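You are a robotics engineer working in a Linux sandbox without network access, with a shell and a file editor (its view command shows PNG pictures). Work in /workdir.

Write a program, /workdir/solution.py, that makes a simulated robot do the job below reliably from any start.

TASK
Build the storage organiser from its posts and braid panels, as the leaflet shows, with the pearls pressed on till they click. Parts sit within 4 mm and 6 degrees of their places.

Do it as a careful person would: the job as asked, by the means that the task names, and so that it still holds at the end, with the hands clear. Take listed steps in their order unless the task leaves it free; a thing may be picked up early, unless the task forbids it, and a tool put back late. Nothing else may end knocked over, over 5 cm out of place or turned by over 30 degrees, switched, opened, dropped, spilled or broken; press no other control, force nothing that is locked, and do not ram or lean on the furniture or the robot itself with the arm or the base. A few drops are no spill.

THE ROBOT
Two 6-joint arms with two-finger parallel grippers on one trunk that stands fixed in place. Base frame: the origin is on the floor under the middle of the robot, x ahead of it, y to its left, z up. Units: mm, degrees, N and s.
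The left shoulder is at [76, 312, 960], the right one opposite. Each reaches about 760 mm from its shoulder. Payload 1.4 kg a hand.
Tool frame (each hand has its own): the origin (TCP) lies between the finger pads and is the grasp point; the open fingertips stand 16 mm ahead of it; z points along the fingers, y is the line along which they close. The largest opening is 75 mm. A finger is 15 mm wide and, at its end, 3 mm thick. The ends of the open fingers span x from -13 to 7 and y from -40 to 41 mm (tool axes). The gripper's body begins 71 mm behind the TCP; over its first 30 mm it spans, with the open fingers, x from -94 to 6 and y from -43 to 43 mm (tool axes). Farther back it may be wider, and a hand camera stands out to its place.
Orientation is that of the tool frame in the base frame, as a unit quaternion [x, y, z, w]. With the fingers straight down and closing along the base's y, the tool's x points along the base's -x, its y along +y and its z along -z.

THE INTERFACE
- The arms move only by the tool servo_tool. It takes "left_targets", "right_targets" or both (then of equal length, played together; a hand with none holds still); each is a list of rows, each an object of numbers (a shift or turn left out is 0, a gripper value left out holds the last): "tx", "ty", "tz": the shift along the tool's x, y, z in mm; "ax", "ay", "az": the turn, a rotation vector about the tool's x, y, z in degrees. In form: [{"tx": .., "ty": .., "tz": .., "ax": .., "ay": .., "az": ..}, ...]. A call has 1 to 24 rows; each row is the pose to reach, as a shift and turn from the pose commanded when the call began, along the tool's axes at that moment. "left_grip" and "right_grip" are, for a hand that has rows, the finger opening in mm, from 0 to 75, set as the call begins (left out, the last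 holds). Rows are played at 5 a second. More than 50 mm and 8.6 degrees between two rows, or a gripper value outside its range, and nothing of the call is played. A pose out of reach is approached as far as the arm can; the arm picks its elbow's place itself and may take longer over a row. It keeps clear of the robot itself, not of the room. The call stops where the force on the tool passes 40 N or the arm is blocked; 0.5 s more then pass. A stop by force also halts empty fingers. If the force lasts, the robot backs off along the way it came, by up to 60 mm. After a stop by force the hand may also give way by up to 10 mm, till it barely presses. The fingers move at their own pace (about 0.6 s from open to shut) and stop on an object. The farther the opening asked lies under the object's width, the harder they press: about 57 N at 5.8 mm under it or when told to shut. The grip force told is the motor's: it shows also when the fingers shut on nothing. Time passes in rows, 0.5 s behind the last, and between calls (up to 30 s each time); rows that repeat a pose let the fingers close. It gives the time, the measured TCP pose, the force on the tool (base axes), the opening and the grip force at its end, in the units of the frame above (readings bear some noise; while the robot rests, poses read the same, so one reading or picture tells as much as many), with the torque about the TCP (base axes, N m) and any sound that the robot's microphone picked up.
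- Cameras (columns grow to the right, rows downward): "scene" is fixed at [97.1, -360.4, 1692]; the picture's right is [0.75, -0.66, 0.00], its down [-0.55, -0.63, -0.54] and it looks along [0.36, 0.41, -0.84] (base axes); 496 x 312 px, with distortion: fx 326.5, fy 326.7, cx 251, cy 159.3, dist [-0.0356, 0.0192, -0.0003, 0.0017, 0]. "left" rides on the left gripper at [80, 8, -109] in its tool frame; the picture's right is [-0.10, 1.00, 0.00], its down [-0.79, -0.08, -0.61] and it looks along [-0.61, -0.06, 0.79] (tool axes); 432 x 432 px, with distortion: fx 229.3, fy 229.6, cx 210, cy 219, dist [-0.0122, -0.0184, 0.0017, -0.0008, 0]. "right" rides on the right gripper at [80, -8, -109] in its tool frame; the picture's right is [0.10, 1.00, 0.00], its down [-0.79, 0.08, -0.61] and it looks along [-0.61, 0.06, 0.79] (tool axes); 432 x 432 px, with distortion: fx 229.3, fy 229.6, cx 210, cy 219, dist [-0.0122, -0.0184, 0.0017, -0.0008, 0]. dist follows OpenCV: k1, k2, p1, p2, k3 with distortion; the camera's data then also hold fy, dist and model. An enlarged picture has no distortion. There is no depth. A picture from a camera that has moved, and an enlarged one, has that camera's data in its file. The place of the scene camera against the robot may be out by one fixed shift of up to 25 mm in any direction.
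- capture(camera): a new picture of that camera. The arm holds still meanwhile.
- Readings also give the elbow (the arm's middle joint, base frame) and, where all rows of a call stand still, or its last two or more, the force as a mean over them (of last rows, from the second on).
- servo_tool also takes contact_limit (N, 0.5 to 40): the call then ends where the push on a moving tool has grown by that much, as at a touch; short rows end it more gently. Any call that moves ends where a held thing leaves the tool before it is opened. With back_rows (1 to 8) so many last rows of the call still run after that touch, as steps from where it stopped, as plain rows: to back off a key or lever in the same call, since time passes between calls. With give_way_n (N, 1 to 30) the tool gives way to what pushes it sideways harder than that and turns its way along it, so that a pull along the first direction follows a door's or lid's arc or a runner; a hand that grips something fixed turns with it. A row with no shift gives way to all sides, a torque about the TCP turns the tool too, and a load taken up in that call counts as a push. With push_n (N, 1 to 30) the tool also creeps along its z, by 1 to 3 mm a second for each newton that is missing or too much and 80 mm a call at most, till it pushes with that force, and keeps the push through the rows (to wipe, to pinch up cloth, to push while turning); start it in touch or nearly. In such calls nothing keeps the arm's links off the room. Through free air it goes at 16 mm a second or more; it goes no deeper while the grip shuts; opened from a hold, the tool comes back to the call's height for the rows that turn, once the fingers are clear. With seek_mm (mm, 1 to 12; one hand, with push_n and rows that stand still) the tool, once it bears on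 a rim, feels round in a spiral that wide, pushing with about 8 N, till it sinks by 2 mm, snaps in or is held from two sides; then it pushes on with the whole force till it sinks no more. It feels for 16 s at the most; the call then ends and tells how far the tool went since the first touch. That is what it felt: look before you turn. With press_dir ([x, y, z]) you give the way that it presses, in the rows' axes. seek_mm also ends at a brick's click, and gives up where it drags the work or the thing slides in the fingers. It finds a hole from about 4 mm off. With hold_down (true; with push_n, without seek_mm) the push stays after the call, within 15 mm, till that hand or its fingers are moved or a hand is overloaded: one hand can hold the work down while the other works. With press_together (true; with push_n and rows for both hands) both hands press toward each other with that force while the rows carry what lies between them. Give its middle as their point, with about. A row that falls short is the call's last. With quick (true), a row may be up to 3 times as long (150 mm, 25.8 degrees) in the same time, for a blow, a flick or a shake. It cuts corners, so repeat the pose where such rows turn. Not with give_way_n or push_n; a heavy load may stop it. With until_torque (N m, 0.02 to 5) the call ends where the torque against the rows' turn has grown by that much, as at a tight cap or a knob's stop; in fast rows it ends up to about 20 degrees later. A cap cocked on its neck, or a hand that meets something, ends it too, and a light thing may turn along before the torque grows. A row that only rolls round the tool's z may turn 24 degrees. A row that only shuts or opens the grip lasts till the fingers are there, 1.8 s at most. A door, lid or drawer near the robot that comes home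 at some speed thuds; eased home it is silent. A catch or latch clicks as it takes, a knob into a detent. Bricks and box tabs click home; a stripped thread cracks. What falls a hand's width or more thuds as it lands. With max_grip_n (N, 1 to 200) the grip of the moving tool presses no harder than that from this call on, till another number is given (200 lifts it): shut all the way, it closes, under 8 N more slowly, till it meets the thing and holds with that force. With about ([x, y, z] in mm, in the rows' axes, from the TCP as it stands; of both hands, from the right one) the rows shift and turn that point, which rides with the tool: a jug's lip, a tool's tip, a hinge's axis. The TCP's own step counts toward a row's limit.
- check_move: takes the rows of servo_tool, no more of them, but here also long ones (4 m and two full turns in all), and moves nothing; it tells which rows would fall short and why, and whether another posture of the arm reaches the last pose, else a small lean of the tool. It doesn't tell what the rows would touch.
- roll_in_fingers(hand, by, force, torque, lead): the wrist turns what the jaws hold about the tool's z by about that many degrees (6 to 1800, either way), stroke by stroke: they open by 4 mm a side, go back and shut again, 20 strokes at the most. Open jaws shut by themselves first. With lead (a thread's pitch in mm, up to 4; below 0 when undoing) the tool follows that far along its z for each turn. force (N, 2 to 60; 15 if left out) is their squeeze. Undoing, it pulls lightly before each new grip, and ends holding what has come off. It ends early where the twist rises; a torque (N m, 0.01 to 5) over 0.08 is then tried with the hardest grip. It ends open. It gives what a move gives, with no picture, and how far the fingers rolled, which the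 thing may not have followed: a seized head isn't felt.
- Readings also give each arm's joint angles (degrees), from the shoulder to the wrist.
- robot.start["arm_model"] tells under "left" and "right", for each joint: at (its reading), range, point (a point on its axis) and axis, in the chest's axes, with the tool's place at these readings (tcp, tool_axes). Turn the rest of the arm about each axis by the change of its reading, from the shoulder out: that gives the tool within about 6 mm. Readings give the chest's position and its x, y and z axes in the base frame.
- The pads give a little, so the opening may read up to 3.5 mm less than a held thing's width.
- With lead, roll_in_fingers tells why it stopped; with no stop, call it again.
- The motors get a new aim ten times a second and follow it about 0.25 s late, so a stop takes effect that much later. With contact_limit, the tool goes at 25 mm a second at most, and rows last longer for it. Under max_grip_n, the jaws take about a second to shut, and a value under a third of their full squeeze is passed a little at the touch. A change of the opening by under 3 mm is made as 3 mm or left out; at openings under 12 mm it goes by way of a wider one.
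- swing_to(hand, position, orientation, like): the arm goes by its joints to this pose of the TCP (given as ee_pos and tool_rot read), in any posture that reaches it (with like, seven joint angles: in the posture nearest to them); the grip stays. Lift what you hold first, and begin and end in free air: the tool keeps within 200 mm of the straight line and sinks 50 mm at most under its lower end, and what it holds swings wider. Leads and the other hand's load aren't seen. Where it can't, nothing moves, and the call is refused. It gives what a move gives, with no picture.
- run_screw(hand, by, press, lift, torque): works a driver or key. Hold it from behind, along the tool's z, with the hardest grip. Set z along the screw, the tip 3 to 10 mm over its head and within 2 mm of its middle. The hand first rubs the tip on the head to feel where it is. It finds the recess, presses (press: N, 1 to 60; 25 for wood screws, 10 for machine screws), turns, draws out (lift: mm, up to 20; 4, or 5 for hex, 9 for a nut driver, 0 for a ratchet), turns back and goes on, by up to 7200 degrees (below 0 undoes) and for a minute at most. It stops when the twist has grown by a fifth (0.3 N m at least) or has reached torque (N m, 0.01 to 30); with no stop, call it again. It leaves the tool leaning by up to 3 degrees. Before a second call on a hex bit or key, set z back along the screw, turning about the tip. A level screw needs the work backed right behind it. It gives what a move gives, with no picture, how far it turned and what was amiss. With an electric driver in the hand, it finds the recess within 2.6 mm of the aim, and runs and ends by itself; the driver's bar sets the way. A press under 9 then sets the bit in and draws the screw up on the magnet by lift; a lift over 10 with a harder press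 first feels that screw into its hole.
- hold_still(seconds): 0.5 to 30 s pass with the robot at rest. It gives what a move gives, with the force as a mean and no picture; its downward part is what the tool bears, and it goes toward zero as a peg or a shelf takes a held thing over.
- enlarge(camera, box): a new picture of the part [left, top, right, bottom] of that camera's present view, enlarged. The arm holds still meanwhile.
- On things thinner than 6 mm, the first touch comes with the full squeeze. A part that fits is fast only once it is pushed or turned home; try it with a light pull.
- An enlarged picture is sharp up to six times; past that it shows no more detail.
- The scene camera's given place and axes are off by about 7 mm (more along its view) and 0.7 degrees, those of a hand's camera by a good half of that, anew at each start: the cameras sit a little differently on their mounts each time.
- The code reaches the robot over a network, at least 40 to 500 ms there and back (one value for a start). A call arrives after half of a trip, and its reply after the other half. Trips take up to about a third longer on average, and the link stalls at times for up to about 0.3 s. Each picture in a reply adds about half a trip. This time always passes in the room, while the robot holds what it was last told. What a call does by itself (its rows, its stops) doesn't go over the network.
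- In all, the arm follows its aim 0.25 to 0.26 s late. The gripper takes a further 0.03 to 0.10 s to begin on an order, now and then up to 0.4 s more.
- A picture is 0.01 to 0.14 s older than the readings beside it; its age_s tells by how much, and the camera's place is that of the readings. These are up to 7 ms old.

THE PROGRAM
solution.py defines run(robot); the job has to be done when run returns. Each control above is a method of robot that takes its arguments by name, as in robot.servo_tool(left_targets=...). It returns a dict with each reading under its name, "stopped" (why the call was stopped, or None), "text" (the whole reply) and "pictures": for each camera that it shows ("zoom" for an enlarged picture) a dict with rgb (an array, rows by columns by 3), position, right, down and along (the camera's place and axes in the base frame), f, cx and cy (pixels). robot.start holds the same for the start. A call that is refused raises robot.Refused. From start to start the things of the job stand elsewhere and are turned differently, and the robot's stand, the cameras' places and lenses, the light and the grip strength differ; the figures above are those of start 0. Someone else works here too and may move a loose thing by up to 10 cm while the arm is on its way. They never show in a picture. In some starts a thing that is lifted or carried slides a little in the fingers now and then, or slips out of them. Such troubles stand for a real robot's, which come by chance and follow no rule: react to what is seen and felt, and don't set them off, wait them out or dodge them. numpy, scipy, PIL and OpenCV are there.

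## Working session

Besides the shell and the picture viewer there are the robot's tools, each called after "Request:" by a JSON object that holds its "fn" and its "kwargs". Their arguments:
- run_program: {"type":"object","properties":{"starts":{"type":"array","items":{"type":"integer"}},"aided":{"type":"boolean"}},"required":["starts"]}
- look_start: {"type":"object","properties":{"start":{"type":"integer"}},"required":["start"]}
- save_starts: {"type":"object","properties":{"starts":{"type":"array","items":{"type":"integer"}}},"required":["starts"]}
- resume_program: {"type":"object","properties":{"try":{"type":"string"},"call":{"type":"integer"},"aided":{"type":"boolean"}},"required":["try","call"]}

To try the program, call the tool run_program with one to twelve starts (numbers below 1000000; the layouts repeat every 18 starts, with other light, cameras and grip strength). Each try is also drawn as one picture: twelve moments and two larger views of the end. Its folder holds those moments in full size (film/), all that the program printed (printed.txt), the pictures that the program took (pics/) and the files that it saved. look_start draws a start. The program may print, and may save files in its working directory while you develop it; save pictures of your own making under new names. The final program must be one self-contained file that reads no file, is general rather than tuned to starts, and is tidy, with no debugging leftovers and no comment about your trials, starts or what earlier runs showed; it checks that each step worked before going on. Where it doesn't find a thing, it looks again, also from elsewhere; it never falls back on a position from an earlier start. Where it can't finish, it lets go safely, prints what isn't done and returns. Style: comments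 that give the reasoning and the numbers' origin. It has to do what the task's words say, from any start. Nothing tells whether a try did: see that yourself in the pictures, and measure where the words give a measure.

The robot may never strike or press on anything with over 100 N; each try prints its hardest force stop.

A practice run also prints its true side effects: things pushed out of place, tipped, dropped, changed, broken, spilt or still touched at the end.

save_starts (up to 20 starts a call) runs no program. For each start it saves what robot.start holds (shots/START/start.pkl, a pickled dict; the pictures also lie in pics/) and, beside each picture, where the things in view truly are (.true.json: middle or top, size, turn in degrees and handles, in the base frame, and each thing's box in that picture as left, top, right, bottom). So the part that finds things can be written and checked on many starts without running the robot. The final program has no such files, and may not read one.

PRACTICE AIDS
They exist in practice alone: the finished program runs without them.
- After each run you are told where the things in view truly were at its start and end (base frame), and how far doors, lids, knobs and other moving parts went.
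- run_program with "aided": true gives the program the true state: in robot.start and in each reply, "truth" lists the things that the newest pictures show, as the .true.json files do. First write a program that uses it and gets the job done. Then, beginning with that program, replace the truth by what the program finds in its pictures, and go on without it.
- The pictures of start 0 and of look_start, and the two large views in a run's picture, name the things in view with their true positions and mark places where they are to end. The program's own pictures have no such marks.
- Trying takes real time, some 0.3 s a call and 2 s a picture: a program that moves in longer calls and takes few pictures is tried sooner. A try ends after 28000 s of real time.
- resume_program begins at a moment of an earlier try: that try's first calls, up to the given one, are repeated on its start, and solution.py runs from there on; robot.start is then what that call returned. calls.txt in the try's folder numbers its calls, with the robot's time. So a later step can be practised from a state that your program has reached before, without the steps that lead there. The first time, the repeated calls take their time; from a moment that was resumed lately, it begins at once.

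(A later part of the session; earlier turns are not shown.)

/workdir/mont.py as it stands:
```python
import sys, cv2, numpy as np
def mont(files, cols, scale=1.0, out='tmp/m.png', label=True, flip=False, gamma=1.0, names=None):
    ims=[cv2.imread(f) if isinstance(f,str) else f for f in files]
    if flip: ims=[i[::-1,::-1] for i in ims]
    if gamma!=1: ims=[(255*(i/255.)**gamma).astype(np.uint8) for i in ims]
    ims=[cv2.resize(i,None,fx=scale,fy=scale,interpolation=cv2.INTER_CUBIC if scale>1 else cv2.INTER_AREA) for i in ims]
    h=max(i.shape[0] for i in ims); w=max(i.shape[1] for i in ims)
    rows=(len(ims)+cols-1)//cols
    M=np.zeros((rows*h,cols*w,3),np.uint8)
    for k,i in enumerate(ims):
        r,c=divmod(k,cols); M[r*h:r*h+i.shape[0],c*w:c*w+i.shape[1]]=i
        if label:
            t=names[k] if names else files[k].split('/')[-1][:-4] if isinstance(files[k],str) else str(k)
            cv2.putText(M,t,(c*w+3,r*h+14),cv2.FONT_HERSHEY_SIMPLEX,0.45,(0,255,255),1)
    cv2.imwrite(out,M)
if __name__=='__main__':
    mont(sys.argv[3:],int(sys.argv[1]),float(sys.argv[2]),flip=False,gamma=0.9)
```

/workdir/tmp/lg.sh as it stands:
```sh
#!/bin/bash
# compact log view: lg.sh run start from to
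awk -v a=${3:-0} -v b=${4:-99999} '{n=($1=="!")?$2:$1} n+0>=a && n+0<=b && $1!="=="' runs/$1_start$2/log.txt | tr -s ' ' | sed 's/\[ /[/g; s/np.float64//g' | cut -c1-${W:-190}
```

```bash
cd /workdir && W=230 tmp/lg.sh 028 9 408 500;  echo ...; W=230 tmp/lg.sh 028 9 575 625; echo ==== 8;  W=230 tmp/lg.sh 028 8 620 660; head -1 runs/028_start9/log.txt; ls runs/028_start9 | grep -v "^d0\|^state"; sed -n 440,447p runs/028_start9/calls.txt | cut -c1-250
```

```text
 410 refind 0.83 180 [-1.7 -0.9 0.3 -0.5 1.7 -0.2]
 413 took green panel 5.5 [0.2 0.5 0.9 0. 0.1 -0.1]
 423 inspect 0.86 903 0.76 174 [0.1 1.9 0.8 0.3 -0.3 0.1] [-1.2 0.3 1. -0.2 1.6 -0.3]
 426 inspect 0.84 733 0.75 178 [0.2 -0.7 -0.3 -0. 0. 0.1] [-0. -0.2 0.3 -0.2 -0.2 -0.3]
 431 inspect 0.87 660 0.73 149 [-0.5 0. -0. -0. 0. -0. ] [-0. 0.2 0.3 -0.1 -0. -0.1]
 431 panel [0.2 -0.5 0.2 -0.5] [-4.1 -3.7] [-7.9 -7.7] [-7.5 -7.4]
 432 panel home [-66.4 -66.5] [-4.1 -3.8 5.7]
 435 PLAN green panel [396. -387. 779.] 1 right insert_panel cost 0 tilt 18 skew 0 [0. -100.]
 440 refind 0.86 185 [-2.2 -1.4 -0.6 -0. 1.3 -0.2]
 443 took green panel 5.5 [0.4 -0.9 1. 0.2 -0.1 -0.2]
 ! 445 servo_tool ['heard: thud', 'stopped in row 15 (right hand): the held thing left the tool; the commanded pose is now the measured one']
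 445 TROUBLE the right arm did not get there: stopped in row 15 (right hand): the held thing left the tool; the commanded pose is now the measured one
 446 LOST green panel [378.7 -153.2 919.4]
 461 find base 0.78 3101 [0. -0.5 0. -0. 0.1 -0.2]
 461 found [('green panel', [390.0, -178.0, 778.0], 1)] []
 461 PLAN green panel [390. -178. 778.] 1 right insert_panel cost 0 tilt 18 skew 0 [0. -100.]
 464 refind 0.56 114 [-2.4 -0.5 -0.2 0.1 1.8 -0.3]
 465 refind 0.5 102 [-2.2 -0.3 0.4 -0. 1.6 -0.2]
 465 TROUBLE the green panel is not where it was
 479 find base 0.77 2879 [-0. 0.4 0. -0. 0.1 -0. ]
 479 gone pearl [315.8 -231.7 765.4]
 479 found [('pearl', [316.0, -232.0, 765.0], 0)] []
 479 PLAN green panel [389. -178. 778.] 0 right insert_panel cost 7 tilt 39 skew 0 [0. -100.]
 482 refind 0.66 136 [0.6 3.7 2.3 0.2 0. 0. ]
 485 took green panel 5.5 [0.3 -0.6 0.8 0.1 0.1 -0. ]
 492 inspect 0.89 843 0.70 171 [-1.3 -0.4 0.6 0. -0. -0. ] [0.2 -2.3 1.2 -0.1 -0.3 -0.6]
 495 inspect 0.88 782 0.73 180 [-0.2 -0.9 0.3 -0. 0.1 -0.1] [-0.3 0.5 -0.8 0.3 0.4 0.1]
 500 inspect 0.89 747 0.71 142 [-0. 0.4 0.1 0. 0. 0. ] [0.1 -0.9 -3.7 -1.4 -0.3 -0.1]
 500 panel [0. 0.5 0. 0.1] [-3.3 -2.3] [-10.1 -9.4] [-12.7 -14.1]
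...
 575 press 15 -1.27 [-3. 0.3 12.3] 
 576 press 21 -1.81 [1.3 0.7 15.7] 
 ! 577 servo_tool ['heard: snap']
 577 press 28 -3.3 [1.2 1.1 20.7] snap
 581 PLAN pearl [504. 334. 761.] 88 left set_down cost 20 tilt 35 skew 0 [433. 352.]
 585 refind 0.27 26 [-0.6 5.6 -1.3 6.1 0.1 -0.2]
 586 refind 0.37 37 [0.8 -16.1 8.5 -2.1 -0. 0.1]
 586 TROUBLE the pearl is not where it was
 604 gone pearl [504. 334.3 760.8]
 604 found [('pearl', [406.0, 386.0, 762.0], 87)] []
 604 PLAN pearl [406. 386. 762.] 87 left set_down cost 40 tilt 19 skew 0 [433. 352.]
 606 refind 0.93 83 [-0.4 0.8 -0.3 -0.1 0.1 0. ]
 609 took pearl 22.0 [3.5 1.9 1. -0.2 0.6 -0.6]
 613 set [-0.6 5.7 0.8 -1.1 -0.9 0.8] [-3.5 -1.7 6.1]
 616 PLAN pearl [429. 358. 764.] 0 left press_pearl cost 14 tilt 14 skew 0 [-50. -100.]
 618 refind 0.97 95 [-0.2 0.5 1.7 -0.1 -0. 8.3]
 621 took pearl 21.7 [-2.4 3.1 -0.1 -0.7 -0.2 -0.1]
 625 inspect 0.79 199 0.98 59 [1.9 2.4 -0.8 -0.1 0. -0.4] [0.8 -0.1 -0.4 0.1 0.3 0. ]
==== 8
 620 inspect 0.87 455 0.96 52 [-3.2 -2.6 0. -0.3 0. -0.3] [0.6 -0.9 0. -0.1 -0.4 -0. ]
 622 inspect 0.94 167 0.98 53 [-0.5 1.3 0.6 -0. 0. -0. ] [0.1 -0. -0. 0.1 0. 0. ]
 623 pearl over [0.9 0.3 0.2] 14.06
 625 pearl down 0.22 [2.6 -4. 5.6]
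 626 press 9 -0.93 [0. 0.2 8.4] 
 627 press 15 -1.82 [-0.1 -0.5 12.9] 
 ! 628 servo_tool ['heard: snap']
 628 press 21 -3.06 [1.4 -1.8 16.2] snap
 632 PLAN pearl [341. 337. 759.] 88 left set_down cost 34 tilt 35 skew 0 [412. 441.]
 ! 634 servo_tool ['left hand out of reach, approached as far as the arm can: row 20 (row 20: joint 4 at its end (1 is at the shoulder); short by 3.0 mm and 1.0 degrees)']
 634 TROUBLE the left arm did not get there: out of reach
 649 gone pearl [341.5 336.7 759.2]
 649 found [('pearl', [338.0, 331.0, 760.0], 87)] []
 649 PLAN pearl [338. 331. 760.] 87 left set_down cost 31 tilt 35 skew 0 [412. 441.]
 651 refind 0.94 90 [-1.8 0.3 0.8 -0.5 0.1 0. ]
 654 took pearl 22.1 [1.5 -0.9 1.1 -0.1 0.4 0.2]
 659 set [-1.6 1.1 1.4 -0. -0.4 0.3] [-2.9 -1.4 6.4]
   90 found [('pearl', [285.0, 315.0, 760.0], 88), ('light post', [411.0, 149.0, 791.0], 0), ('pearl', [338.0, 6.0, 758.0], 88), ('light post', [278.0, 204.0, 792.0], 0), ('pearl', [298.0, 74.0, 759.0], 87), ('light post', [374.0, 290.0, 793.0], 0), ('light post', [412.0, 231.0, 792.0], 0), ('dark post', [612.0, 248.0, 777.0], 0), ('divider', [527.0, -390.0, 802.0], 0), ('dark post', [435.0, 341.0, 788.0], 0), ('pearl', [504.0, 334.0, 761.0], 88), ('red panel', [462.0, -388.0, 779.0], 1), ('red panel', [528.0, -265.0, 780.0], 1), ('green panel', [464.0, -264.0, 780.0], 1), ('green panel', [396.0, -387.0, 779.0], 1), ('red panel', [331.0, -386.0, 779.0], 0), ('red panel', [398.0, -262.0, 778.0], 0)] []
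calls.txt
film
film.png
log.txt
pics
printed.txt
solution.py
440 729.5 s enlarge
441 731.7 s servo_tool
442 733.5 s servo_tool
443 734.9 s servo_tool
444 736.3 s servo_tool
445 739.9 s servo_tool
446 741.4 s hold_still
447 745.9 s servo_tool
```

```bash
cd /workdir && cat src/d_kin.py src/b_parts.py
```

```text
# ---------------------------------------------------------------- the arms' geometry
# side is +1 for the left arm and -1 for the right. The six moving joints' axes, points and
# ranges are those of robot.start["arm_model"], turned to the posture REST.

REST = np.array([0.0, 0, 90, 0, 90, 0])
RANGE = np.array([[-148, 173], [-88, 118], [2, 175], [-88, 88], [2, 178], [-118, 118]], float)
JOINT_POINTS = np.array([(60, 0, 960), (80, 0, 960), (80, 0, 1224), (325, 0, 1284),
                         (399, 0, 1284), (399, 0, 1284)], float)
UPPER_ARM, FOREARM, ELBOW_BEND = 264.0, np.hypot(245, 60), np.arctan2(60, 245)
WRIST_LINK, TOOL_LENGTH, TOOL_OFFSET = 74.0, 166.3, 44.0
WRIST = np.array([-TOOL_OFFSET, 0, -TOOL_LENGTH - WRIST_LINK])     # its first joint, in the tool's frame


def chain(side, joints):
    """The tool's pose, and each joint's axis and point."""
    frame, axes, points = np.eye(4), [], []
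    for axis, point, angle in zip((-side * EZ, EY, EY, EY, side * EZ, -side * EX),
                                  JOINT_POINTS + 300 * side * EY, joints - REST):
        axes.append(frame[:3, :3] @ axis)
        points.append(apply(frame, point))
        rot = turn(axis * angle)
        frame = frame @ pose(point - rot @ point, rot)
    tool = pose((399 + TOOL_LENGTH, 300 * side, 1284 - TOOL_OFFSET), turn((0, 90, 0)))
    return frame @ tool, np.array(axes), np.array(points)


def joints_for(side, tool):
    """The elbow-up posture for a pose; out of reach, the elbow comes out straight."""
    rot = tool[:3, :3]
    wrist = tool[:3, 3] - TOOL_LENGTH * rot[:, 2] - TOOL_OFFSET * rot[:, 0] - (60, 300 * side, 960)
    swing = np.arctan2(wrist[1], wrist[0])
    local = turn((0, 0, -np.degrees(swing))) @ rot
    pitch = np.arctan2(-local[2, 2], local[0, 2])
    sway = np.arcsin(np.clip(local[1, 2], -1, 1))
    across = (turn((0, np.degrees(pitch), 0)) @ turn((0, 0, np.degrees(sway)))).T @ local[:, 0]
    out = np.hypot(*wrist[:2]) - 20 - WRIST_LINK * np.cos(pitch)
    up = wrist[2] + WRIST_LINK * np.sin(pitch)
    cosine = (out ** 2 + up ** 2 - UPPER_ARM ** 2 - FOREARM ** 2) / (2 * UPPER_ARM * FOREARM)
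    bend = np.arccos(np.clip(cosine, -1, 1))
    shoulder = np.arctan2(out, up) - np.arctan2(FOREARM * np.sin(bend), UPPER_ARM + FOREARM * np.cos(bend))
    elbow = bend + ELBOW_BEND
    return np.degrees([-side * swing, shoulder, elbow, pitch + np.pi / 2 - shoulder - elbow,
                       np.pi / 2 + side * sway, -side * np.arctan2(across[1], -across[2])])


def trunk_gap(joints):
    """How far the hand is ahead of the robot's trunk; check_move finds its front at x = 172 at most."""
    tool = chain(1, joints)[0]
    return (hand_points(75) @ tool[0, :3]).min() + tool[0, 3] - 176


def joint_room(joints):
    """Degrees left to the nearest limit; so count a nearly straight elbow, a locked wrist and the trunk."""
    room = np.minimum(joints - RANGE[:, 0], RANGE[:, 1] - joints)
    room = min(room.min(), (joints[2] - 26) / 2, room[4] - 8)
    return min(room, trunk_gap(joints) / 2) if room > -4 else room


def camera_mount(side):
    """Where the hand's camera is meant to sit, in the tool's frame."""
    axes = [[-0.0974 * side, -0.787, -0.6092], [0.9952, -0.077 * side, -0.0597 * side], [0, -0.6122, 0.7907]]
    return pose((80.1, 7.8 * side, -109.6), Rotation.from_matrix(axes).as_matrix())


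def hand_shape(opening):
    """The fingers and the gripper's body as the hand's own camera sees them."""
    solids, segments = [box(-94, 8, -62, 62, -130, -64)], []
    for sign in (-1, 1):
        def at(x, y, z):
            return x, sign * (opening / 2 + y), z
        solids.append(Solid([at(x, y, z) for x, z, thick in
                             [(6.5, 15, 2), (-8, 15, 2), (-46, -42, 2), (8, -54, 22), (8, -72, 23), (-60, -72, 23)]
                             for y in (0, thick)]))
        segments += [(at(-11.7, 0, 10), at(-38.1, 0, -30), -sign), (at(7, 1.9, 11), at(7, 5.6, -10), sign),
                     (at(7, 7.1, -16), at(7.5, 19.9, -48), sign)] + [(at(5.8, 0.2, 14), at(5.8, 1.4, 14), sign)] * 2
    shape = Shape(solids, [], 0)
    shape.outline = Shape([], segments, 2.5)
    return shape


@functools.lru_cache(64)
def hand_points(opening):
    """Points on the fingers, the gripper's body, the wrist, and the camera with its rod."""
    finger = [(x, opening / 2 + y, z)
              for z, back, thick in [(16, -8, 2.5), (7, -14, 3), (-3, -20, 4.5), (-14, -27, 7),
                                     (-26, -35, 11), (-38, -43, 16), (-50, -52, 21), (-66, -68, 23)]
              for x in np.linspace(back, 7, 2 - back // 12) for y in (0, thick)]
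    body = [(x, y, -71) for x in np.linspace(-94, 6, 7) for y in np.linspace(-43, 43, 6)]
    wrist = [circle(np.array([-TOOL_OFFSET, 0, z]), EZ, 36, 10)[:, :3] for z in (-105, -135, -165, -195)]
    rod = [(x, 0, -120) for x in range(0, 80, 12)]
    camera = [(x, y, z) for x, z in [(72, -115), (80, -109), (88, -103), (94, -111), (100, -119)]
              for y in (-19, -9, 0, 9, 19)]
    return np.vstack([finger, np.array(finger) * (1, -1, 1), body, *wrist, rod, camera])


# The fingers, the body with the wrist, and the camera, as things for the other hand to keep clear of.
HAND_BOXES = [Shape([solid], [], 0) for solid in (box(-60, 8, -50, 50, -64, 16), box(-94, 8, -62, 62, -260, -64),
                                                  box(8, 100, -20, 20, -130, -100))]


def arms_gap(joints, other_joints, side):
    """About how far apart the two arms are; the robot stops them at some 35 mm of this measure."""
    def balls(side, joints):
        tool, _, points = chain(side, joints)
        links = np.vstack([np.linspace(a, b, 6) for a, b in zip(points[1:4], points[2:5])])
        hand = apply(tool, hand_points(75)[::3])
        return np.r_[links, hand], np.r_[np.full(len(links), 45), np.zeros(len(hand))]
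    (centres, radii), (other_centres, other_radii) = balls(side, joints), balls(-side, other_joints)
    return (cdist(centres, other_centres) - radii[:, None] - other_radii).min()


class ArmErrors:
    """What lies between an arm's readings and its true pose: six joint offsets, a shift and lean
    of its root, a small pose error of the hand and a sag of the three pitch joints."""

    SIGMA = np.array([1.2, 2.5, 3, 4, 1.5, 3, 12, 8, 6, 0.6, 0.6, 0.2, 1, 1, 1, 0.3, 0.3, 0.3, 0.8, 0.8, 0.8])

    def __init__(self, side, values):
        self.side, self.values = side, values
        root = pose((60, 300 * side, 960))
        self.root, self.hand = root @ pose6(values[6:12]) @ inv(root), pose6(values[12:18])

    def offsets(self, joints):
        links = np.sin(np.radians(np.cumsum(joints[1:4]))) * (UPPER_ARM, FOREARM, 120)
        levers = np.cumsum(links[::-1])[::-1] / 300
        return self.values[:6] + np.r_[0, self.values[18:] * levers, 0, 0]

    def true(self, joints):
        return self.root @ chain(self.side, joints + self.offsets(joints))[0] @ self.hand

    def joints(self, tool):
        """The readings at which the tool truly stands at this pose."""
        joints = joints_for(self.side, inv(self.root) @ tool @ inv(self.hand))
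        return joints - self.offsets(joints - self.values[:6])


class Calibration:
    """Learns both arms' errors, and each drilled plate's x, y and yaw, from pictures of the plates."""

    def __init__(self):
        self.errors = {side: ArmErrors(side, np.zeros(len(ArmErrors.SIGMA))) for side in (1, -1)}
        self.mount = {side: camera_mount(side) for side in (1, -1)}
        self.plates, self.sightings = {}, []

    def place(self, picture):
        """Gives a picture the best known pose of its camera."""
        picture.mount = self.mount[picture.side]
        picture.joints = joints_for(picture.side, picture.read @ inv(camera_mount(picture.side)))
        picture.hand.pose = self.errors[picture.side].true(picture.joints)
        return picture

    def add(self, picture, plate, information):
        """Notes where a picture shows a plate; information is the fit's, in the plate's axes."""
        self.plates.setdefault(plate.shape, np.array([*plate.pose[:2, 3], yaw_of(plate.pose)]))
        spread = np.linalg.inv(information + 1e-4 * np.eye(6)) + np.diag([0.5] * 3 + [0.1] * 3) ** 2
        self.sightings.append((picture.side, picture.joints, inv(picture.camera) @ plate.pose, plate.shape,
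                               np.linalg.cholesky(np.linalg.inv(spread)).T))

    def plate(self, shape):
        x, y, yaw = self.plates[shape]
        return flat(x, y, BOARD_Z + shape.height, yaw)

    def solve(self, passes=1):
        shapes, count = list(self.plates), len(ArmErrors.SIGMA)
        sigma = np.r_[ArmErrors.SIGMA, ArmErrors.SIGMA, np.full(3 * len(shapes), 1e4)]
        values = np.concatenate([self.errors[1].values, self.errors[-1].values, *self.plates.values()])
        for _ in range(passes):
            matrix, gradient = np.diag(sigma ** -2), values / sigma ** 2
            for side, joints, seen, shape, weight in self.sightings:
                used = np.r_[np.arange(count) + (count if side < 0 else 0),
                             2 * count + 3 * shapes.index(shape) + np.arange(3)]
                read = chain(side, joints)[0][:3, 3]

                def miss(part):
                    tool = ArmErrors(side, part[:count]).true(joints)
                    plate = flat(*part[count:-1], BOARD_Z + shape.height, part[-1])
                    # The readings are right to some millimetres, which pins the frame itself.
                    return np.r_[weight @ six_of(inv(tool @ self.mount[side] @ seen) @ plate),
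                                 (tool[:3, 3] - read) / 20]

                now = miss(values[used])
                slope = np.array([miss(values[used] + 0.02 * d) - now for d in np.eye(len(used))]).T / 0.02
                trust = 1 / max(1.0, np.linalg.norm(now) / 5)
                matrix[np.ix_(used, used)] += trust * slope.T @ slope
                gradient[used] += trust * slope.T @ now
            values = values - np.linalg.solve(matrix, gradient)
        self.errors = {1: ArmErrors(1, values[:count]), -1: ArmErrors(-1, values[count:2 * count])}
        self.plates = dict(zip(shapes, values[2 * count:].reshape(-1, 3)))

    def find_mount(self, pictures):
        """The fingers alone stay put in the median of a camera's pictures, and show where it sits."""
        median = copy.copy(pictures[0])
        median.rgb, median.maps = np.median([p.rgb for p in pictures], 0), {}
        median.hand, median.mount = Body(Shape([], [], 0), np.eye(4)), camera_mount(median.side)
        fingers, axes = Body(pictures[0].hand.shape.outline, np.eye(4)), median.mount[:3, :3].T
        search([median], fingers, [pose(axes[2] * depth) for depth in (-6, 0, 6)], grid(9, 1, *axes[:2]), 1)
        fit = Fit([median]).tie(fingers, [3, 3, 3, 0.25, 0.25, 0.25], np.eye(4), axes=median.mount).solve()
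        self.mount[median.side] = inv(fingers.pose) @ median.mount
        return fit.support[fingers][0]


# ---------------------------------------------------------------- the kit
# Sizes were measured in enlarged pictures of the parts.

BOARD_Z = 749.0                  # top of the black work board; the table is 9 mm lower
TABLE_Z = 740.0
BASE_Z = 765.0                   # top of the base
PITCH = 100.0                    # between neighbouring holes of the base
HOLE = 6.3                       # half width of a hole
TENON, TENON_LENGTH = 5.8, 12.0  # half width and length of a post's foot
POST_HEIGHT = 66.0               # from its shoulder to its top
CORE, LUG, GROOVE = 6.0, 11.0, 3.9
STUD_RADIUS, STUD_HEIGHT = 2.95, 8.5
BALL_RADIUS, BALL_Z = 12.0, 18.3
COLLAR_RADIUS, COLLAR_HEIGHT = 11.1, 11.0
PANEL_HALF, PANEL_THICK, PANEL_HEIGHT, STILE = 43.0, 3.0, 62.0, 5.0
DIVIDER_HEIGHT = 108.0
CORNERS = [(1, 1), (-1, 1), (-1, -1), (1, -1)]


class Shape:
    """Convex solids for hiding and collisions, and the edges that a camera can see."""

    def __init__(self, solids, segments, step, curved=None):
        self.solids, self.curved = solids, curved
        self.straight = lines(segments, step) if segments else np.zeros((0, 7))
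        corners = np.vstack([solid.corners for solid in solids] or [np.zeros((1, 3))])
        self.centre, self.half = (corners.max(0) + corners.min(0)) / 2, np.ptp(corners, axis=0) / 2
        self.height = 2 * self.half[2]
        self.bounds = box(*np.c_[corners.min(0), corners.max(0)].ravel())

    def skin(self):
        """Points all over the bounding box, about 11 mm apart."""
        cells = np.stack(np.meshgrid(*[np.linspace(-1, 1, int(h / 5.5) + 2) for h in self.half]), -1)
        return self.centre + self.half * cells[np.abs(cells).max(-1) == 1]

    def edges(self, eye):
        rows = self.straight
        for solid in self.solids:
            rows = rows[~solid.hides(eye, rows[:, :3], -0.35)]
        return np.r_[rows, self.curved(eye)] if self.curved else rows


def circle(centre, axis, radius, count):
    u = unit(np.cross(axis, EX if abs(axis[0]) < 0.9 else EY))
    v = np.cross(axis, u)
    angle = np.linspace(0, 2 * np.pi, count, endpoint=False)[:, None]
    out = np.cos(angle) * u + np.sin(angle) * v
    return np.c_[centre + radius * out, np.cross(axis, out), np.zeros(count)]


def flanks(eye, radius, z0, z1, count):
    """The two outlines of an upright cylinder."""
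    spread = np.arccos(min(1.0, radius / max(np.hypot(*eye[:2]), 1e-6)))
    angles = np.arctan2(eye[1], eye[0]) + np.array([-spread, spread])
    return np.array([(radius * np.cos(a), radius * np.sin(a), z, 0, 0, 1, 0)
                     for a in angles for z in np.linspace(z0, z1, count)])


def prism(radius, z0, z1):
    return Solid(np.r_[circle(z0 * EZ, EZ, radius, 12), circle(z1 * EZ, EZ, radius, 12)][:, :3])


def stud_edges(eye):
    rim = circle((POST_HEIGHT + STUD_HEIGHT) * EZ, EZ, STUD_RADIUS - 1.3, 12)
    foot = circle(POST_HEIGHT * EZ, EZ, STUD_RADIUS, 16)
    return np.r_[flanks(eye, STUD_RADIUS, POST_HEIGHT + 1, POST_HEIGHT + 6, 5),
                 rim[rim[:, :2] @ eye[:2] < 0], foot[foot[:, :2] @ eye[:2] > 0]]


def post_shape(stud):
    """A square core with a lug at each corner; the origin is at the shoulder over the tenon."""
    top = POST_HEIGHT
    solids = [box(-CORE, CORE, -CORE, CORE, 0, top),
              box(-TENON, TENON, -TENON, TENON, -TENON_LENGTH, 0)]
    segments = ring(square(0, 0, -TENON_LENGTH, TENON))
    outer, inner = LUG - 0.2, GROOVE + 0.2    # the lugs' edges are slightly rounded
    for sx, sy in CORNERS:
        solids.append(box(sx * GROOVE, sx * LUG, sy * GROOVE, sy * LUG, 0, top))
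        outline = [(sx * x, sy * y) for x, y in
                   [(CORE, inner), (outer, inner), (outer, outer), (inner, outer), (inner, CORE)]]
        segments += [((x, y, 1), (x, y, top - 1)) for x, y in outline[1:4]]
        for z in (0.2, top - 0.2):
            segments += [((*a, z), (*b, z)) for a, b in zip(outline, outline[1:])] * 2
        segments += [((sx * TENON, sy * TENON, -TENON_LENGTH), (sx * TENON, sy * TENON, 0))] * 2
    for axis in (turn((0, 0, 90 * k)) for k in range(4)):
        segments.append((axis @ (CORE - 0.2, -GROOVE, top - 0.2), axis @ (CORE - 0.2, GROOVE, top - 0.2)))
    if stud:
        solids.append(prism(STUD_RADIUS, top, top + STUD_HEIGHT - 0.7))
    return Shape(solids, segments, 3.5, stud_edges if stud else None)


def pearl_edges(eye):
    """The ball's outline, the collar's flanks and rims, and the socket's mouth."""
    centre = BALL_Z * EZ
    reach = np.linalg.norm(eye - centre)
    toward = (eye - centre) / reach
    ball = circle(centre + toward * BALL_RADIUS ** 2 / reach, toward,
                  BALL_RADIUS * np.sqrt(1 - (BALL_RADIUS / reach) ** 2), 56)
    ball = ball[~COLLAR.hides(eye, ball[:, :3], 0.5) & (ball[:, 2] > COLLAR_HEIGHT + 1)]
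    rows = [flanks(eye, COLLAR_RADIUS, 1.5, COLLAR_HEIGHT - 1.5, 7)]
    for z, facing in ((0.2, eye[2] < 0), (COLLAR_HEIGHT - 0.2, eye[2] > COLLAR_HEIGHT)):
        rim = circle(z * EZ, EZ, COLLAR_RADIUS - 0.15, 40)
        rows.append(rim[facing | (((eye[:2] - rim[:, :2]) * rim[:, :2]).sum(1) > 0)])
    if eye[2] < -0.25 * reach:
        rows.append(circle(0 * EZ, EZ, 4.1, 16))
    rows = np.vstack(rows)
    sight = rows[:, :3] - eye
    along = np.clip((sight @ (centre - eye)) / (sight ** 2).sum(1), 0, 1)
    clear = np.linalg.norm(eye + along[:, None] * sight - centre, axis=1) > BALL_RADIUS + 0.2
    return np.r_[ball, rows[clear]]


def plate_shape(xs, ys, half_x, half_y, thick):
    """A drilled plate; the origin is the middle of its top, which is lighter than its holes."""
    holes = [edge for x in xs for y in ys for edge in ring(square(x, y, 0, HOLE), -1)]
    return Shape([box(-half_x, half_x, -half_y, half_y, -thick, 0)], holes, 2.0)


def block_shape(half_x, half_y, height):
    low, high = ([(half_x * sx, half_y * sy, z) for sx, sy in CORNERS] for z in (0, height))
    return Shape([box(-half_x, half_x, -half_y, half_y, 0, height)], ring(low) + ring(high) + list(zip(low, high)), 4.0)


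def panel_shape():
    """Rope between two wooden stiles; the origin is the middle of the foot, x the face's normal."""
    t, w, h = PANEL_THICK, PANEL_HALF, PANEL_HEIGHT
    segments = [((x, -w, z), (x, w, z)) for x in (-t, t) for z in (0, h)]
    for y in (-w, w):
        segments += ring([(-t, y, 0), (t, y, 0), (t, y, h), (-t, y, h)]) * 2
        segments += [((x, y * (1 - STILE / w), 0), (x, y * (1 - STILE / w), h)) for x in (-t, t)]
    return Shape([box(-t, t, -w, w, 0, h)], segments, 5.0)


def divider_shape():
    """A board of a panel's size with a handle on top."""
    def slab(outline):
        return Solid([(x, y, z) for x in (-PANEL_THICK, PANEL_THICK) for y, z in outline])

    def mirrored(half):
        return half + [(-y, z) for y, z in half[::-1]]

    foot = [(PANEL_HALF, 0), (PANEL_HALF, PANEL_HEIGHT), (35, 68)]
    handle = [(35, 96), (31.5, 104.5), (23, DIVIDER_HEIGHT)]
    slot = [(15, 78), (22, 81), (25, 88), (22, 95), (15, 98)]
    solids = [slab(mirrored(foot)), slab(mirrored([(35, 68), (35, 78)])), slab(mirrored([(34, 98)] + handle[1:]))]
    solids += [box(-PANEL_THICK, PANEL_THICK, sign * 25, sign * 35, 78, 98) for sign in (-1, 1)]
    segments = [edge for x in (-PANEL_THICK, PANEL_THICK) for outline in (foot + handle, slot)
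                for edge in ring([(x, y, z) for y, z in mirrored(outline)])]
    segments += [((-PANEL_THICK, y, z), (PANEL_THICK, y, z)) for y, z in mirrored(foot[:2])]
    return Shape(solids, segments, 4.0)


COLLAR = prism(COLLAR_RADIUS, 0, COLLAR_HEIGHT)
PEARL = Shape([COLLAR, Solid(np.vstack([circle((BALL_Z + BALL_RADIUS * np.sin(a)) * EZ, EZ,
                                               BALL_RADIUS * np.cos(a), 8)[:, :3]
                                        for a in np.radians([-35, 0, 35, 70])]))],
              [], 0, pearl_edges)
LIGHT_POST, DARK_POST = post_shape(True), post_shape(False)
BASE = plate_shape((-PITCH / 2, PITCH / 2), (-PITCH, 0, PITCH), 70.5, 120.5, 16)
BLOCK = plate_shape((-35, 35), (-60, 0, 60), 55, 80, 13)
STAND = block_shape(10, 51.5, 14.5)
BOARD = Shape([box(-160, 160, -440, 440, TABLE_Z - BOARD_Z, 0)],
              ring([(160 * sx, 440 * sy, 0) for sx, sy in CORNERS]), 12)
LEAFLET = Shape([box(0, 15, -210, 210, 0, 297)], ring([(0, -210, 0), (0, 210, 0), (0, 210, 297), (0, -210, 297)]), 12)
PANEL, DIVIDER = panel_shape(), divider_shape()
SHAPES = {"light post": LIGHT_POST, "dark post": DARK_POST, "red panel": PANEL,
          "green panel": PANEL, "divider": DIVIDER, "pearl": PEARL}
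```

```bash
cd /workdir && cat src/g_find.py; sed -n 1,135p src/a_geom.py | grep -E "^def |^class |^[A-Z_]+ =|^[A-Z, _]+ =|    def "
```

```text
# ---------------------------------------------------------------- finding things


def rectified(picture, xs, ys, z, camera=None):
    """The picture's colours on a level grid, and which of them it really shows."""
    points = np.stack(np.broadcast_arrays(xs[:, None], ys[None], z), -1).astype(float)
    local = apply(inv(picture.camera if camera is None else camera), points)
    uv = picture.pixels(local)
    seen = picture.inside(uv) & (local[..., 2] > 30)
    seen[seen] = ~picture.hidden(apply(picture.camera, local[seen]), [], 4)
    return picture.sample(uv), seen


def spot_plate(picture, shape, pitches):
    """The likeliest pose of a light plate on the dark board; the camera's pitch may be off."""
    step, rim, top = 3.0, 14, BOARD_Z + shape.height
    xs, ys = np.arange(150, 850, step), np.arange(-450, 650, step)
    reach = np.ceil(np.hypot(*shape.half[:2]) / step + 5) * step
    x, y = np.meshgrid(*[np.arange(-reach, reach + 1, step)] * 2, indexing="ij")
    best = (-np.inf, None)
    for pitch in pitches:
        camera = picture.camera @ pose(rot=turn((pitch, 0, 0)))
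        rgb, seen = rectified(picture, xs, ys, top, camera)
        light = np.log(rgb[..., 0] + 15)
        light = (np.clip(light - np.median(light[seen]), -0.6, 0.6) * seen).astype(np.float32)
        for yaw in range(-45, 46, 3):
            c, s = np.cos(np.radians(yaw)), np.sin(np.radians(yaw))
            out = np.maximum(abs(c * x + s * y) - shape.half[0], abs(c * y - s * x) - shape.half[1])
            band = np.abs(out) < rim
            template = -np.sign(out) * band
            match = cv2.matchTemplate(light, (template - band * template[band].mean()).astype(np.float32), cv2.TM_CCORR)
            i, j = np.unravel_index(match.argmax(), match.shape)
            if match[i, j] > best[0]:
                best = (match[i, j], picture.camera @ inv(camera) @ flat(xs[i] + reach, ys[j] + reach, top, yaw))
    return best[1]


def sight_plate(calibration, picture, shape, guess, reach):
    """Fits a plate's holes near guess; if they are there, the calibration learns from it."""
    plate = Body(shape, guess)
    turns = [guess @ pose(rot=turn((0, lean, yaw))) for yaw in (-3, 0, 3) for lean in (-3, 0, 3)]
    search([picture], plate, turns if reach > 10 else [guess], grid(reach, 2), 2)
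    fit = Fit([picture]).tie(plate, [15, 15, 15, 4, 4, 4]).solve((5, 3, 2, 1.5, 1))
    share, count = fit.support[plate]
    if share < 0.7 or count < 70:
        return False
    calibration.add(picture, plate, fit.information)
    return True


def aimed(arm, eye, target, swivel=0.0, lean=0.0):
    """A pose within reach whose camera, near eye, has target in the clear part of its picture."""
    for _ in range(70):
        sight = np.asarray(target, float) - eye
        tilt = np.degrees(np.arctan2(np.hypot(*sight[:2]), -sight[2])) - 20
        rot = tool_axes(np.degrees(np.arctan2(sight[1], sight[0])) + swivel, tilt, lean)
        tool = pose(eye - rot @ camera_mount(arm.side)[:3, 3], rot)
        if arm.room(tool) > 5:
            break
        eye = eye + (5 * EX if eye[0] < 215 else 0.1 * (np.array([250, 300 * arm.side, 1060]) - eye))
    return tool


def viewpoint(arm, target, across, obstacles, other_joints):
    """Where a free hand's camera best watches target, looking along the level direction across."""
    mount, points, options = camera_mount(arm.side), hand_points(arm.width), []
    for azimuth, elevation, distance, aside in itertools.product(
            range(-150, 151, 15), (20, 30, 40, 50), (200, 250, 300, 360), (-25, 0, 25)):
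        sight = turn((0, 0, azimuth)) @ turn((0, elevation, 0)) @ EX
        rot = tool_axes(azimuth + aside, 70 - elevation)
        tool = pose(target - distance * sight - rot @ mount[:3, 3], rot)
        cost = distance / 300 + elevation / 60 + abs(aside) / 200 + 0.7 / (abs(sight @ across) + 0.05)
        if (tool[1, 3] - target[1]) * arm.side > 0 and backed(tool, TOOL_LENGTH)[0, 3] > 170:
            hidden = obstacles.distances(target - np.outer(range(24, 150, 8), sight)).min() < 4
            options.append((cost + 0.6 * hidden, tool))
    for cost, tool in sorted(options, key=lambda option: option[0]):
        if (arm.room(tool) > 6 and obstacles.clearance(apply(tool, points)) > 35
                and all(arms_gap(arm.joints_at(tool), joints, arm.side) > 60 for joints in other_joints)):
            return tool
    raise Trouble("there is no place to watch from")


def locate(pictures, part, reach, others=()):
    """Fits a part that rests on the table, near where it was; returns how well it matches."""
    start = part.pose
    middle = apply(start, part.shape.centre)
    frames = [pose(middle) @ flat(0, 0, 0, yaw) @ pose(-middle) @ start for yaw in (0, -8, 8)]
    step = reach / 10
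    search(pictures, part, frames, grid(reach, step), step, others)
    level = inv(part.pose) @ pose(apply(part.pose, part.shape.centre))
    return Fit(pictures, others).tie(part, [9, 9, 1.5, 0.4, 0.4, 20], axes=level).solve().support[part]


def locate_in_stand(pictures, part, reach, others=()):
    """Seen edge on, a panel is little more than a line, so it is fitted together with its stand."""
    stand = part.stand
    part.pose = stand.pose
    shift = best_shift(pictures, [part, stand], grid(reach, 1, *stand.pose[:3, :2].T, 6), 1, [*others, part])[0]
    part.pose = stand.pose = shifted(stand.pose, shift)
    fit = Fit(pictures, others).tie(stand, [5, 5, 0.7, 0.2, 0.2, 3]).tie(part, [0.7, 1, 0.3, 0.2, 1.5, 0.7], to=stand)
    return fit.solve((3.5, 2.5, 1.5, 0.9, 0.6)).borne_out([part, stand])


def outline(pictures, shape, frames, shifts):
    """A large thing such as the board, found by its outline, or None."""
    body = Body(shape, frames[0])
    search(pictures, body, frames, shifts, 10)
    fit = Fit(pictures).tie(body, [20, 20, 0.1, 0.02, 0.02, 5]).solve((9, 6, 4, 3))
    return body if fit.support[body][0] > 0.4 else None


def ground(plates, point):
    """The height of whatever lies under a point."""
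    return max([TABLE_Z] + [plate.pose[2, 3] for plate in plates
                            if (np.abs(apply(inv(plate.pose), point)[:2]) < plate.shape.half[:2]).all()])


def votes(pictures, points, others=()):
    """The tints of points in the room, over all pictures that show them. Only what is really there agrees."""
    total, weights = np.zeros((len(points), 2)), np.full(len(points), 0.3)
    for picture in pictures:
        local = apply(inv(picture.camera), points)
        uv = picture.pixels(local)
        seen = picture.inside(uv) & (local[:, 2] > 30)
        if seen.any():
            seen[seen] = ~picture.hidden(points[seen], others, 4)
            weight = seen * np.minimum(picture.focal[0] / np.linalg.norm(local, axis=1), 1.2) ** 2
            total += weight[:, None] * picture.sample(uv, picture.tints())
            weights += weight
    return (total / weights[:, None]) ** 2


WARM, LEAF = 0, 1
# Per shape: its tint, points that have it, and the turns (degrees) to try when it stands and when it lies.
LOOKS = {DARK_POST: (WARM, [(0, 0, z) for z in (-2, 18, 40, 60)], range(0, 90, 15), range(0, 360, 10)),
         PEARL: (WARM, [(0, 0, 5)], [0], range(0, 360, 24)),
         PANEL: (LEAF, [(0, y, 32) for y in (-22, -14, 14, 22)], range(0, 180, 10), range(0, 180, 10)),
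         DIVIDER: (WARM, [(0, y, z) for y in (-29, 29) for z in (25, 60, 95)], range(0, 180, 10), range(0, 360, 10))}


def candidates(pictures, shape, lean, spot, level):
    """Poses at which a shape would rest on this level, cover a spot and agree best with the tints."""
    tint, marks, *turns = LOOKS[shape]
    half = np.abs(turn((0, lean, 0))) @ shape.half
    cover = grid(half[0] + 6, max(4, half.max() / 9), second_reach=half[1] + 4)
    frames = [flat(*spot[:2], level + half[2], yaw) for yaw in turns[lean > 0]]
    shifts = np.array([cover @ frame[:3, :3].T for frame in frames])
    frames = [frame @ pose(rot=turn((0, lean, 0))) @ pose(-shape.centre) for frame in frames]
    points = np.array([apply(frame, marks) for frame in frames])[:, None] + shifts[:, :, None]
    match = np.sqrt(votes(pictures, points.reshape(-1, 3))[:, tint]).reshape(points.shape[:-1]).mean(2) ** 2
    best = match.max(1)
    chosen = np.argsort(-best)[:6 if half.max() > 2 * half[:2].min() + 25 or lean and shape is not PEARL else None]
    return [shifted(frames[k], shifts[k, match[k].argmax()]) for k in chosen
            if best[k] > max(0.8 * best.max(), (0.27, 0.08)[tint])]


def clearest(pictures, spot, others):
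    """The six pictures that show a spot largest and least hidden."""
    points = spot + np.outer([0, 12, 25], EZ)
    pictures = [p for p in pictures if p.inside(p.project(points), 8).any()]
    sizes = [p.scale(spot) * np.mean(p.inside(p.project(points), 8) & ~p.hidden(points, others)) for p in pictures]
    return [pictures[k] for k in np.argsort(sizes)[:-7:-1] if sizes[k] > 0]


def settle(pictures, part, others):
    """Fits a resting part to several pictures; returns the share of its edges that they bear out."""
    own = [copy.copy(picture) for picture in pictures]
    for picture in own:
        picture.hand = copy.copy(picture.hand)
    level = inv(part.pose) @ pose(apply(part.pose, part.shape.centre))
    # A panel's rows of rope look alike, so its height is not left to the fit.
    height = 0.1 if part.shape is PANEL else 2
    fit = Fit(own, others).tie_hands(1, 0.2).tie(part, [9, 9, height, 0.5, 0.5, 20], axes=level)
    share, count = fit.solve((4, 2.5, 1.5, 1)).support[part]
    return count / (count / max(share, 0.01) + 15 * len(pictures))


def identify(pictures, spot, ways, levels, others):
    """The part that best explains a tinted spot, or None; ways are pairs of a shape and its lean."""
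    found, known = [], Obstacles(others)
    for (shape, lean), level in itertools.product(ways, levels):
        frames = [frame for frame in candidates(pictures, shape, lean, spot, level)
                  if known.distances(apply(frame, LOOKS[shape][1])).min() > 0]
        if frames:
            body = Body(shape, frames[0])
            found.append((search(pictures[:4], body, frames, grid(9, 2.25), 3, others), body))
    found.sort(key=lambda entry: -entry[0])
    found = [(settle(pictures, body, others), body) for score, body in found[:3] if score > max(0.2, 0.75 * found[0][0])]
    share, body = max(found, key=lambda entry: entry[0], default=(0, None))
    DEBUG[:] = found
    if share > 0.5 and known.distances(apply(body.pose, LOOKS[body.shape][1])).min() > 2:
        return body
    return None


def colours(pictures, part, marks, others):
    """Red over green and green over blue (as logarithms) at points of a part, in each picture that shows them."""
    points, seen = apply(part.pose, marks), [(99, 99, 99)]
    for picture in pictures:
        uv = picture.project(points)
        seen += list(picture.sample(uv)[picture.inside(uv) & ~picture.hidden(points, others)])
    return -np.diff(np.log(np.array(seen) + 10))


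def shade(pictures, part, others):
    """Above zero for a light post or a red panel, below it for a dark post or a green panel."""
    if part.shape is PANEL:
        face = colours(pictures, part, grid(28, 2, EY, EZ, 10) + 32 * EZ, others)
        return np.percentile(face[:, 0], (4, 96)).sum() - 0.15
    # Light wood is yellower than dark wood, and the stud is gold.
    wood, stud = (np.median(np.diff(colours(pictures, part, np.outer(heights, EZ), others)))
                  for heights in (range(5, 64, 6), (69, 71, 73)))
    return wood + stud / 2 - 0.15


KINDS = {DARK_POST: ("dark post", "light post"), PANEL: ("green panel", "red panel"),
         PEARL: ("pearl",), DIVIDER: ("divider",)}


def detect(pictures, wanted, area, plates, known):
    """Looks over an area (level points) for parts of the wanted kinds; returns them and any new stands."""
    parts, stands = [], []
    for tint, height, fallen in ((WARM, 8, False), (LEAF, 33, False), (LEAF, 6, True), (WARM, 8, True)):
        spots = area * (1, 1, 0) + (BOARD_Z + height) * EZ
        score = None
        while True:
            ways = [(shape, lean) for shape, kinds in KINDS.items() for lean in (0, 90)
                    if sum(map(wanted.count, kinds)) > sum(part.shape is shape for part in parts)
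                    and fallen == (lean > 0 and shape in (PANEL, DIVIDER)) and (tint == WARM or shape is PANEL)]
            if not ways:
                break
            others = known + parts + stands
            if score is None:
                score = votes(pictures, spots)[:, tint]
                spots, score = spots[score > 0.1], score[score > 0.1]
                near = cKDTree(spots).query_ball_point(spots, 6.5)
                score = np.array([score[k].sum() / 9 for k in near]) * (Obstacles(others).distances(spots) > 6)
            if not len(score) or score.max() < 0.12:
                break
            spot = spots[score.argmax()]
            score[np.linalg.norm(spots - spot, axis=1) < 16] = 0
            clear = clearest(pictures, spot, others)
            part = identify(clear, spot, ways, {ground(plates, spot + d) for d in grid(8, 8)}, others)
            DEBUG2.append((tint, height, spot, part, [(round(float(a), 2), KINDS[b.shape][0][:5], int(lean_of(b.pose) > 45)) for a, b in DEBUG]))
            if part:
                part.shade = shade(clear, part, others) if len(KINDS[part.shape]) > 1 else 0
                parts.append(part)
                new = [part]
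                if part.shape in (PANEL, DIVIDER) and is_upright(part) and Obstacles(others).distances(part.pose[None, :3, 3] + 5 * EZ) > 3:
                    part.stand = Body(STAND, flat(*part.pose[:3, 3], yaw_of(part.pose)))
                    stands.append(part.stand)
                    new.append(part.stand)
                    locate_in_stand(clear, part, 6, others)
                # What lies behind the new part only seemed tinted.
                behind = (score > 0.12) & (np.linalg.norm(spots - spot, axis=1) < 170)
                score[behind] = np.minimum(score[behind], votes(pictures, spots[behind], others + new)[:, tint])
                score[Obstacles(new).distances(spots) < 8] = 0
    for shape, kinds in KINDS.items():
        alike = sorted((part for part in parts if part.shape is shape), key=lambda part: part.shade)
        first = np.clip(sum(part.shade < 0 for part in alike), len(alike) - wanted.count(kinds[-1]), wanted.count(kinds[0]))
        for index, part in enumerate(alike):
            part.kind = kinds[0 if index < first else -1]
            part.shape = SHAPES[part.kind]
    return parts, stands


DEBUG, DEBUG2 = [], []


EX, EY, EZ = np.eye(3)
def turn(vector):
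def turn_of(matrix):
def pose(shift=(0, 0, 0), rot=None):
def pose6(six):
def six_of(frame):
def flat(x, y, z, yaw):
def inv(frame):
def apply(frame, points):
def shifted(frame, shift):
def yaw_of(frame):
def lean_of(frame):
def wrap(angle, period=360.0):
def unit(vector):
def tool_axes(yaw, tilt, side=0.0):
class Solid:
    def __init__(self, corners, faces=None):
    def at(self, frame):
    def hides(self, eye, points, grow=-0.15):
    def distance(self, points):
def box(x0, x1, y0, y1, z0, z1):
def lines(segments, step):
def ring(corners, sign=0):
def square(x, y, z, half):
```

```bash
cd /workdir && R=runs/028_start7; ls $R/d04[6-8]*; python3 mont.py 3 1 $R/d0465a.jpg $R/d0471a.jpg $R/d0480a.jpg $R/d0465b.jpg $R/d0471b.jpg $R/d0480b.jpg; python3 -c "
from PIL import Image; print(Image.open('tmp/m.png').size)"
```

```text
runs/028_start7/d0462a.jpg
runs/028_start7/d0462b.jpg
runs/028_start7/d0465a.jpg
runs/028_start7/d0465b.jpg
runs/028_start7/d0471a.jpg
runs/028_start7/d0471b.jpg
runs/028_start7/d0475a.jpg
runs/028_start7/d0475b.jpg
runs/028_start7/d0480a.jpg
runs/028_start7/d0480b.jpg
(1620, 1080)
```

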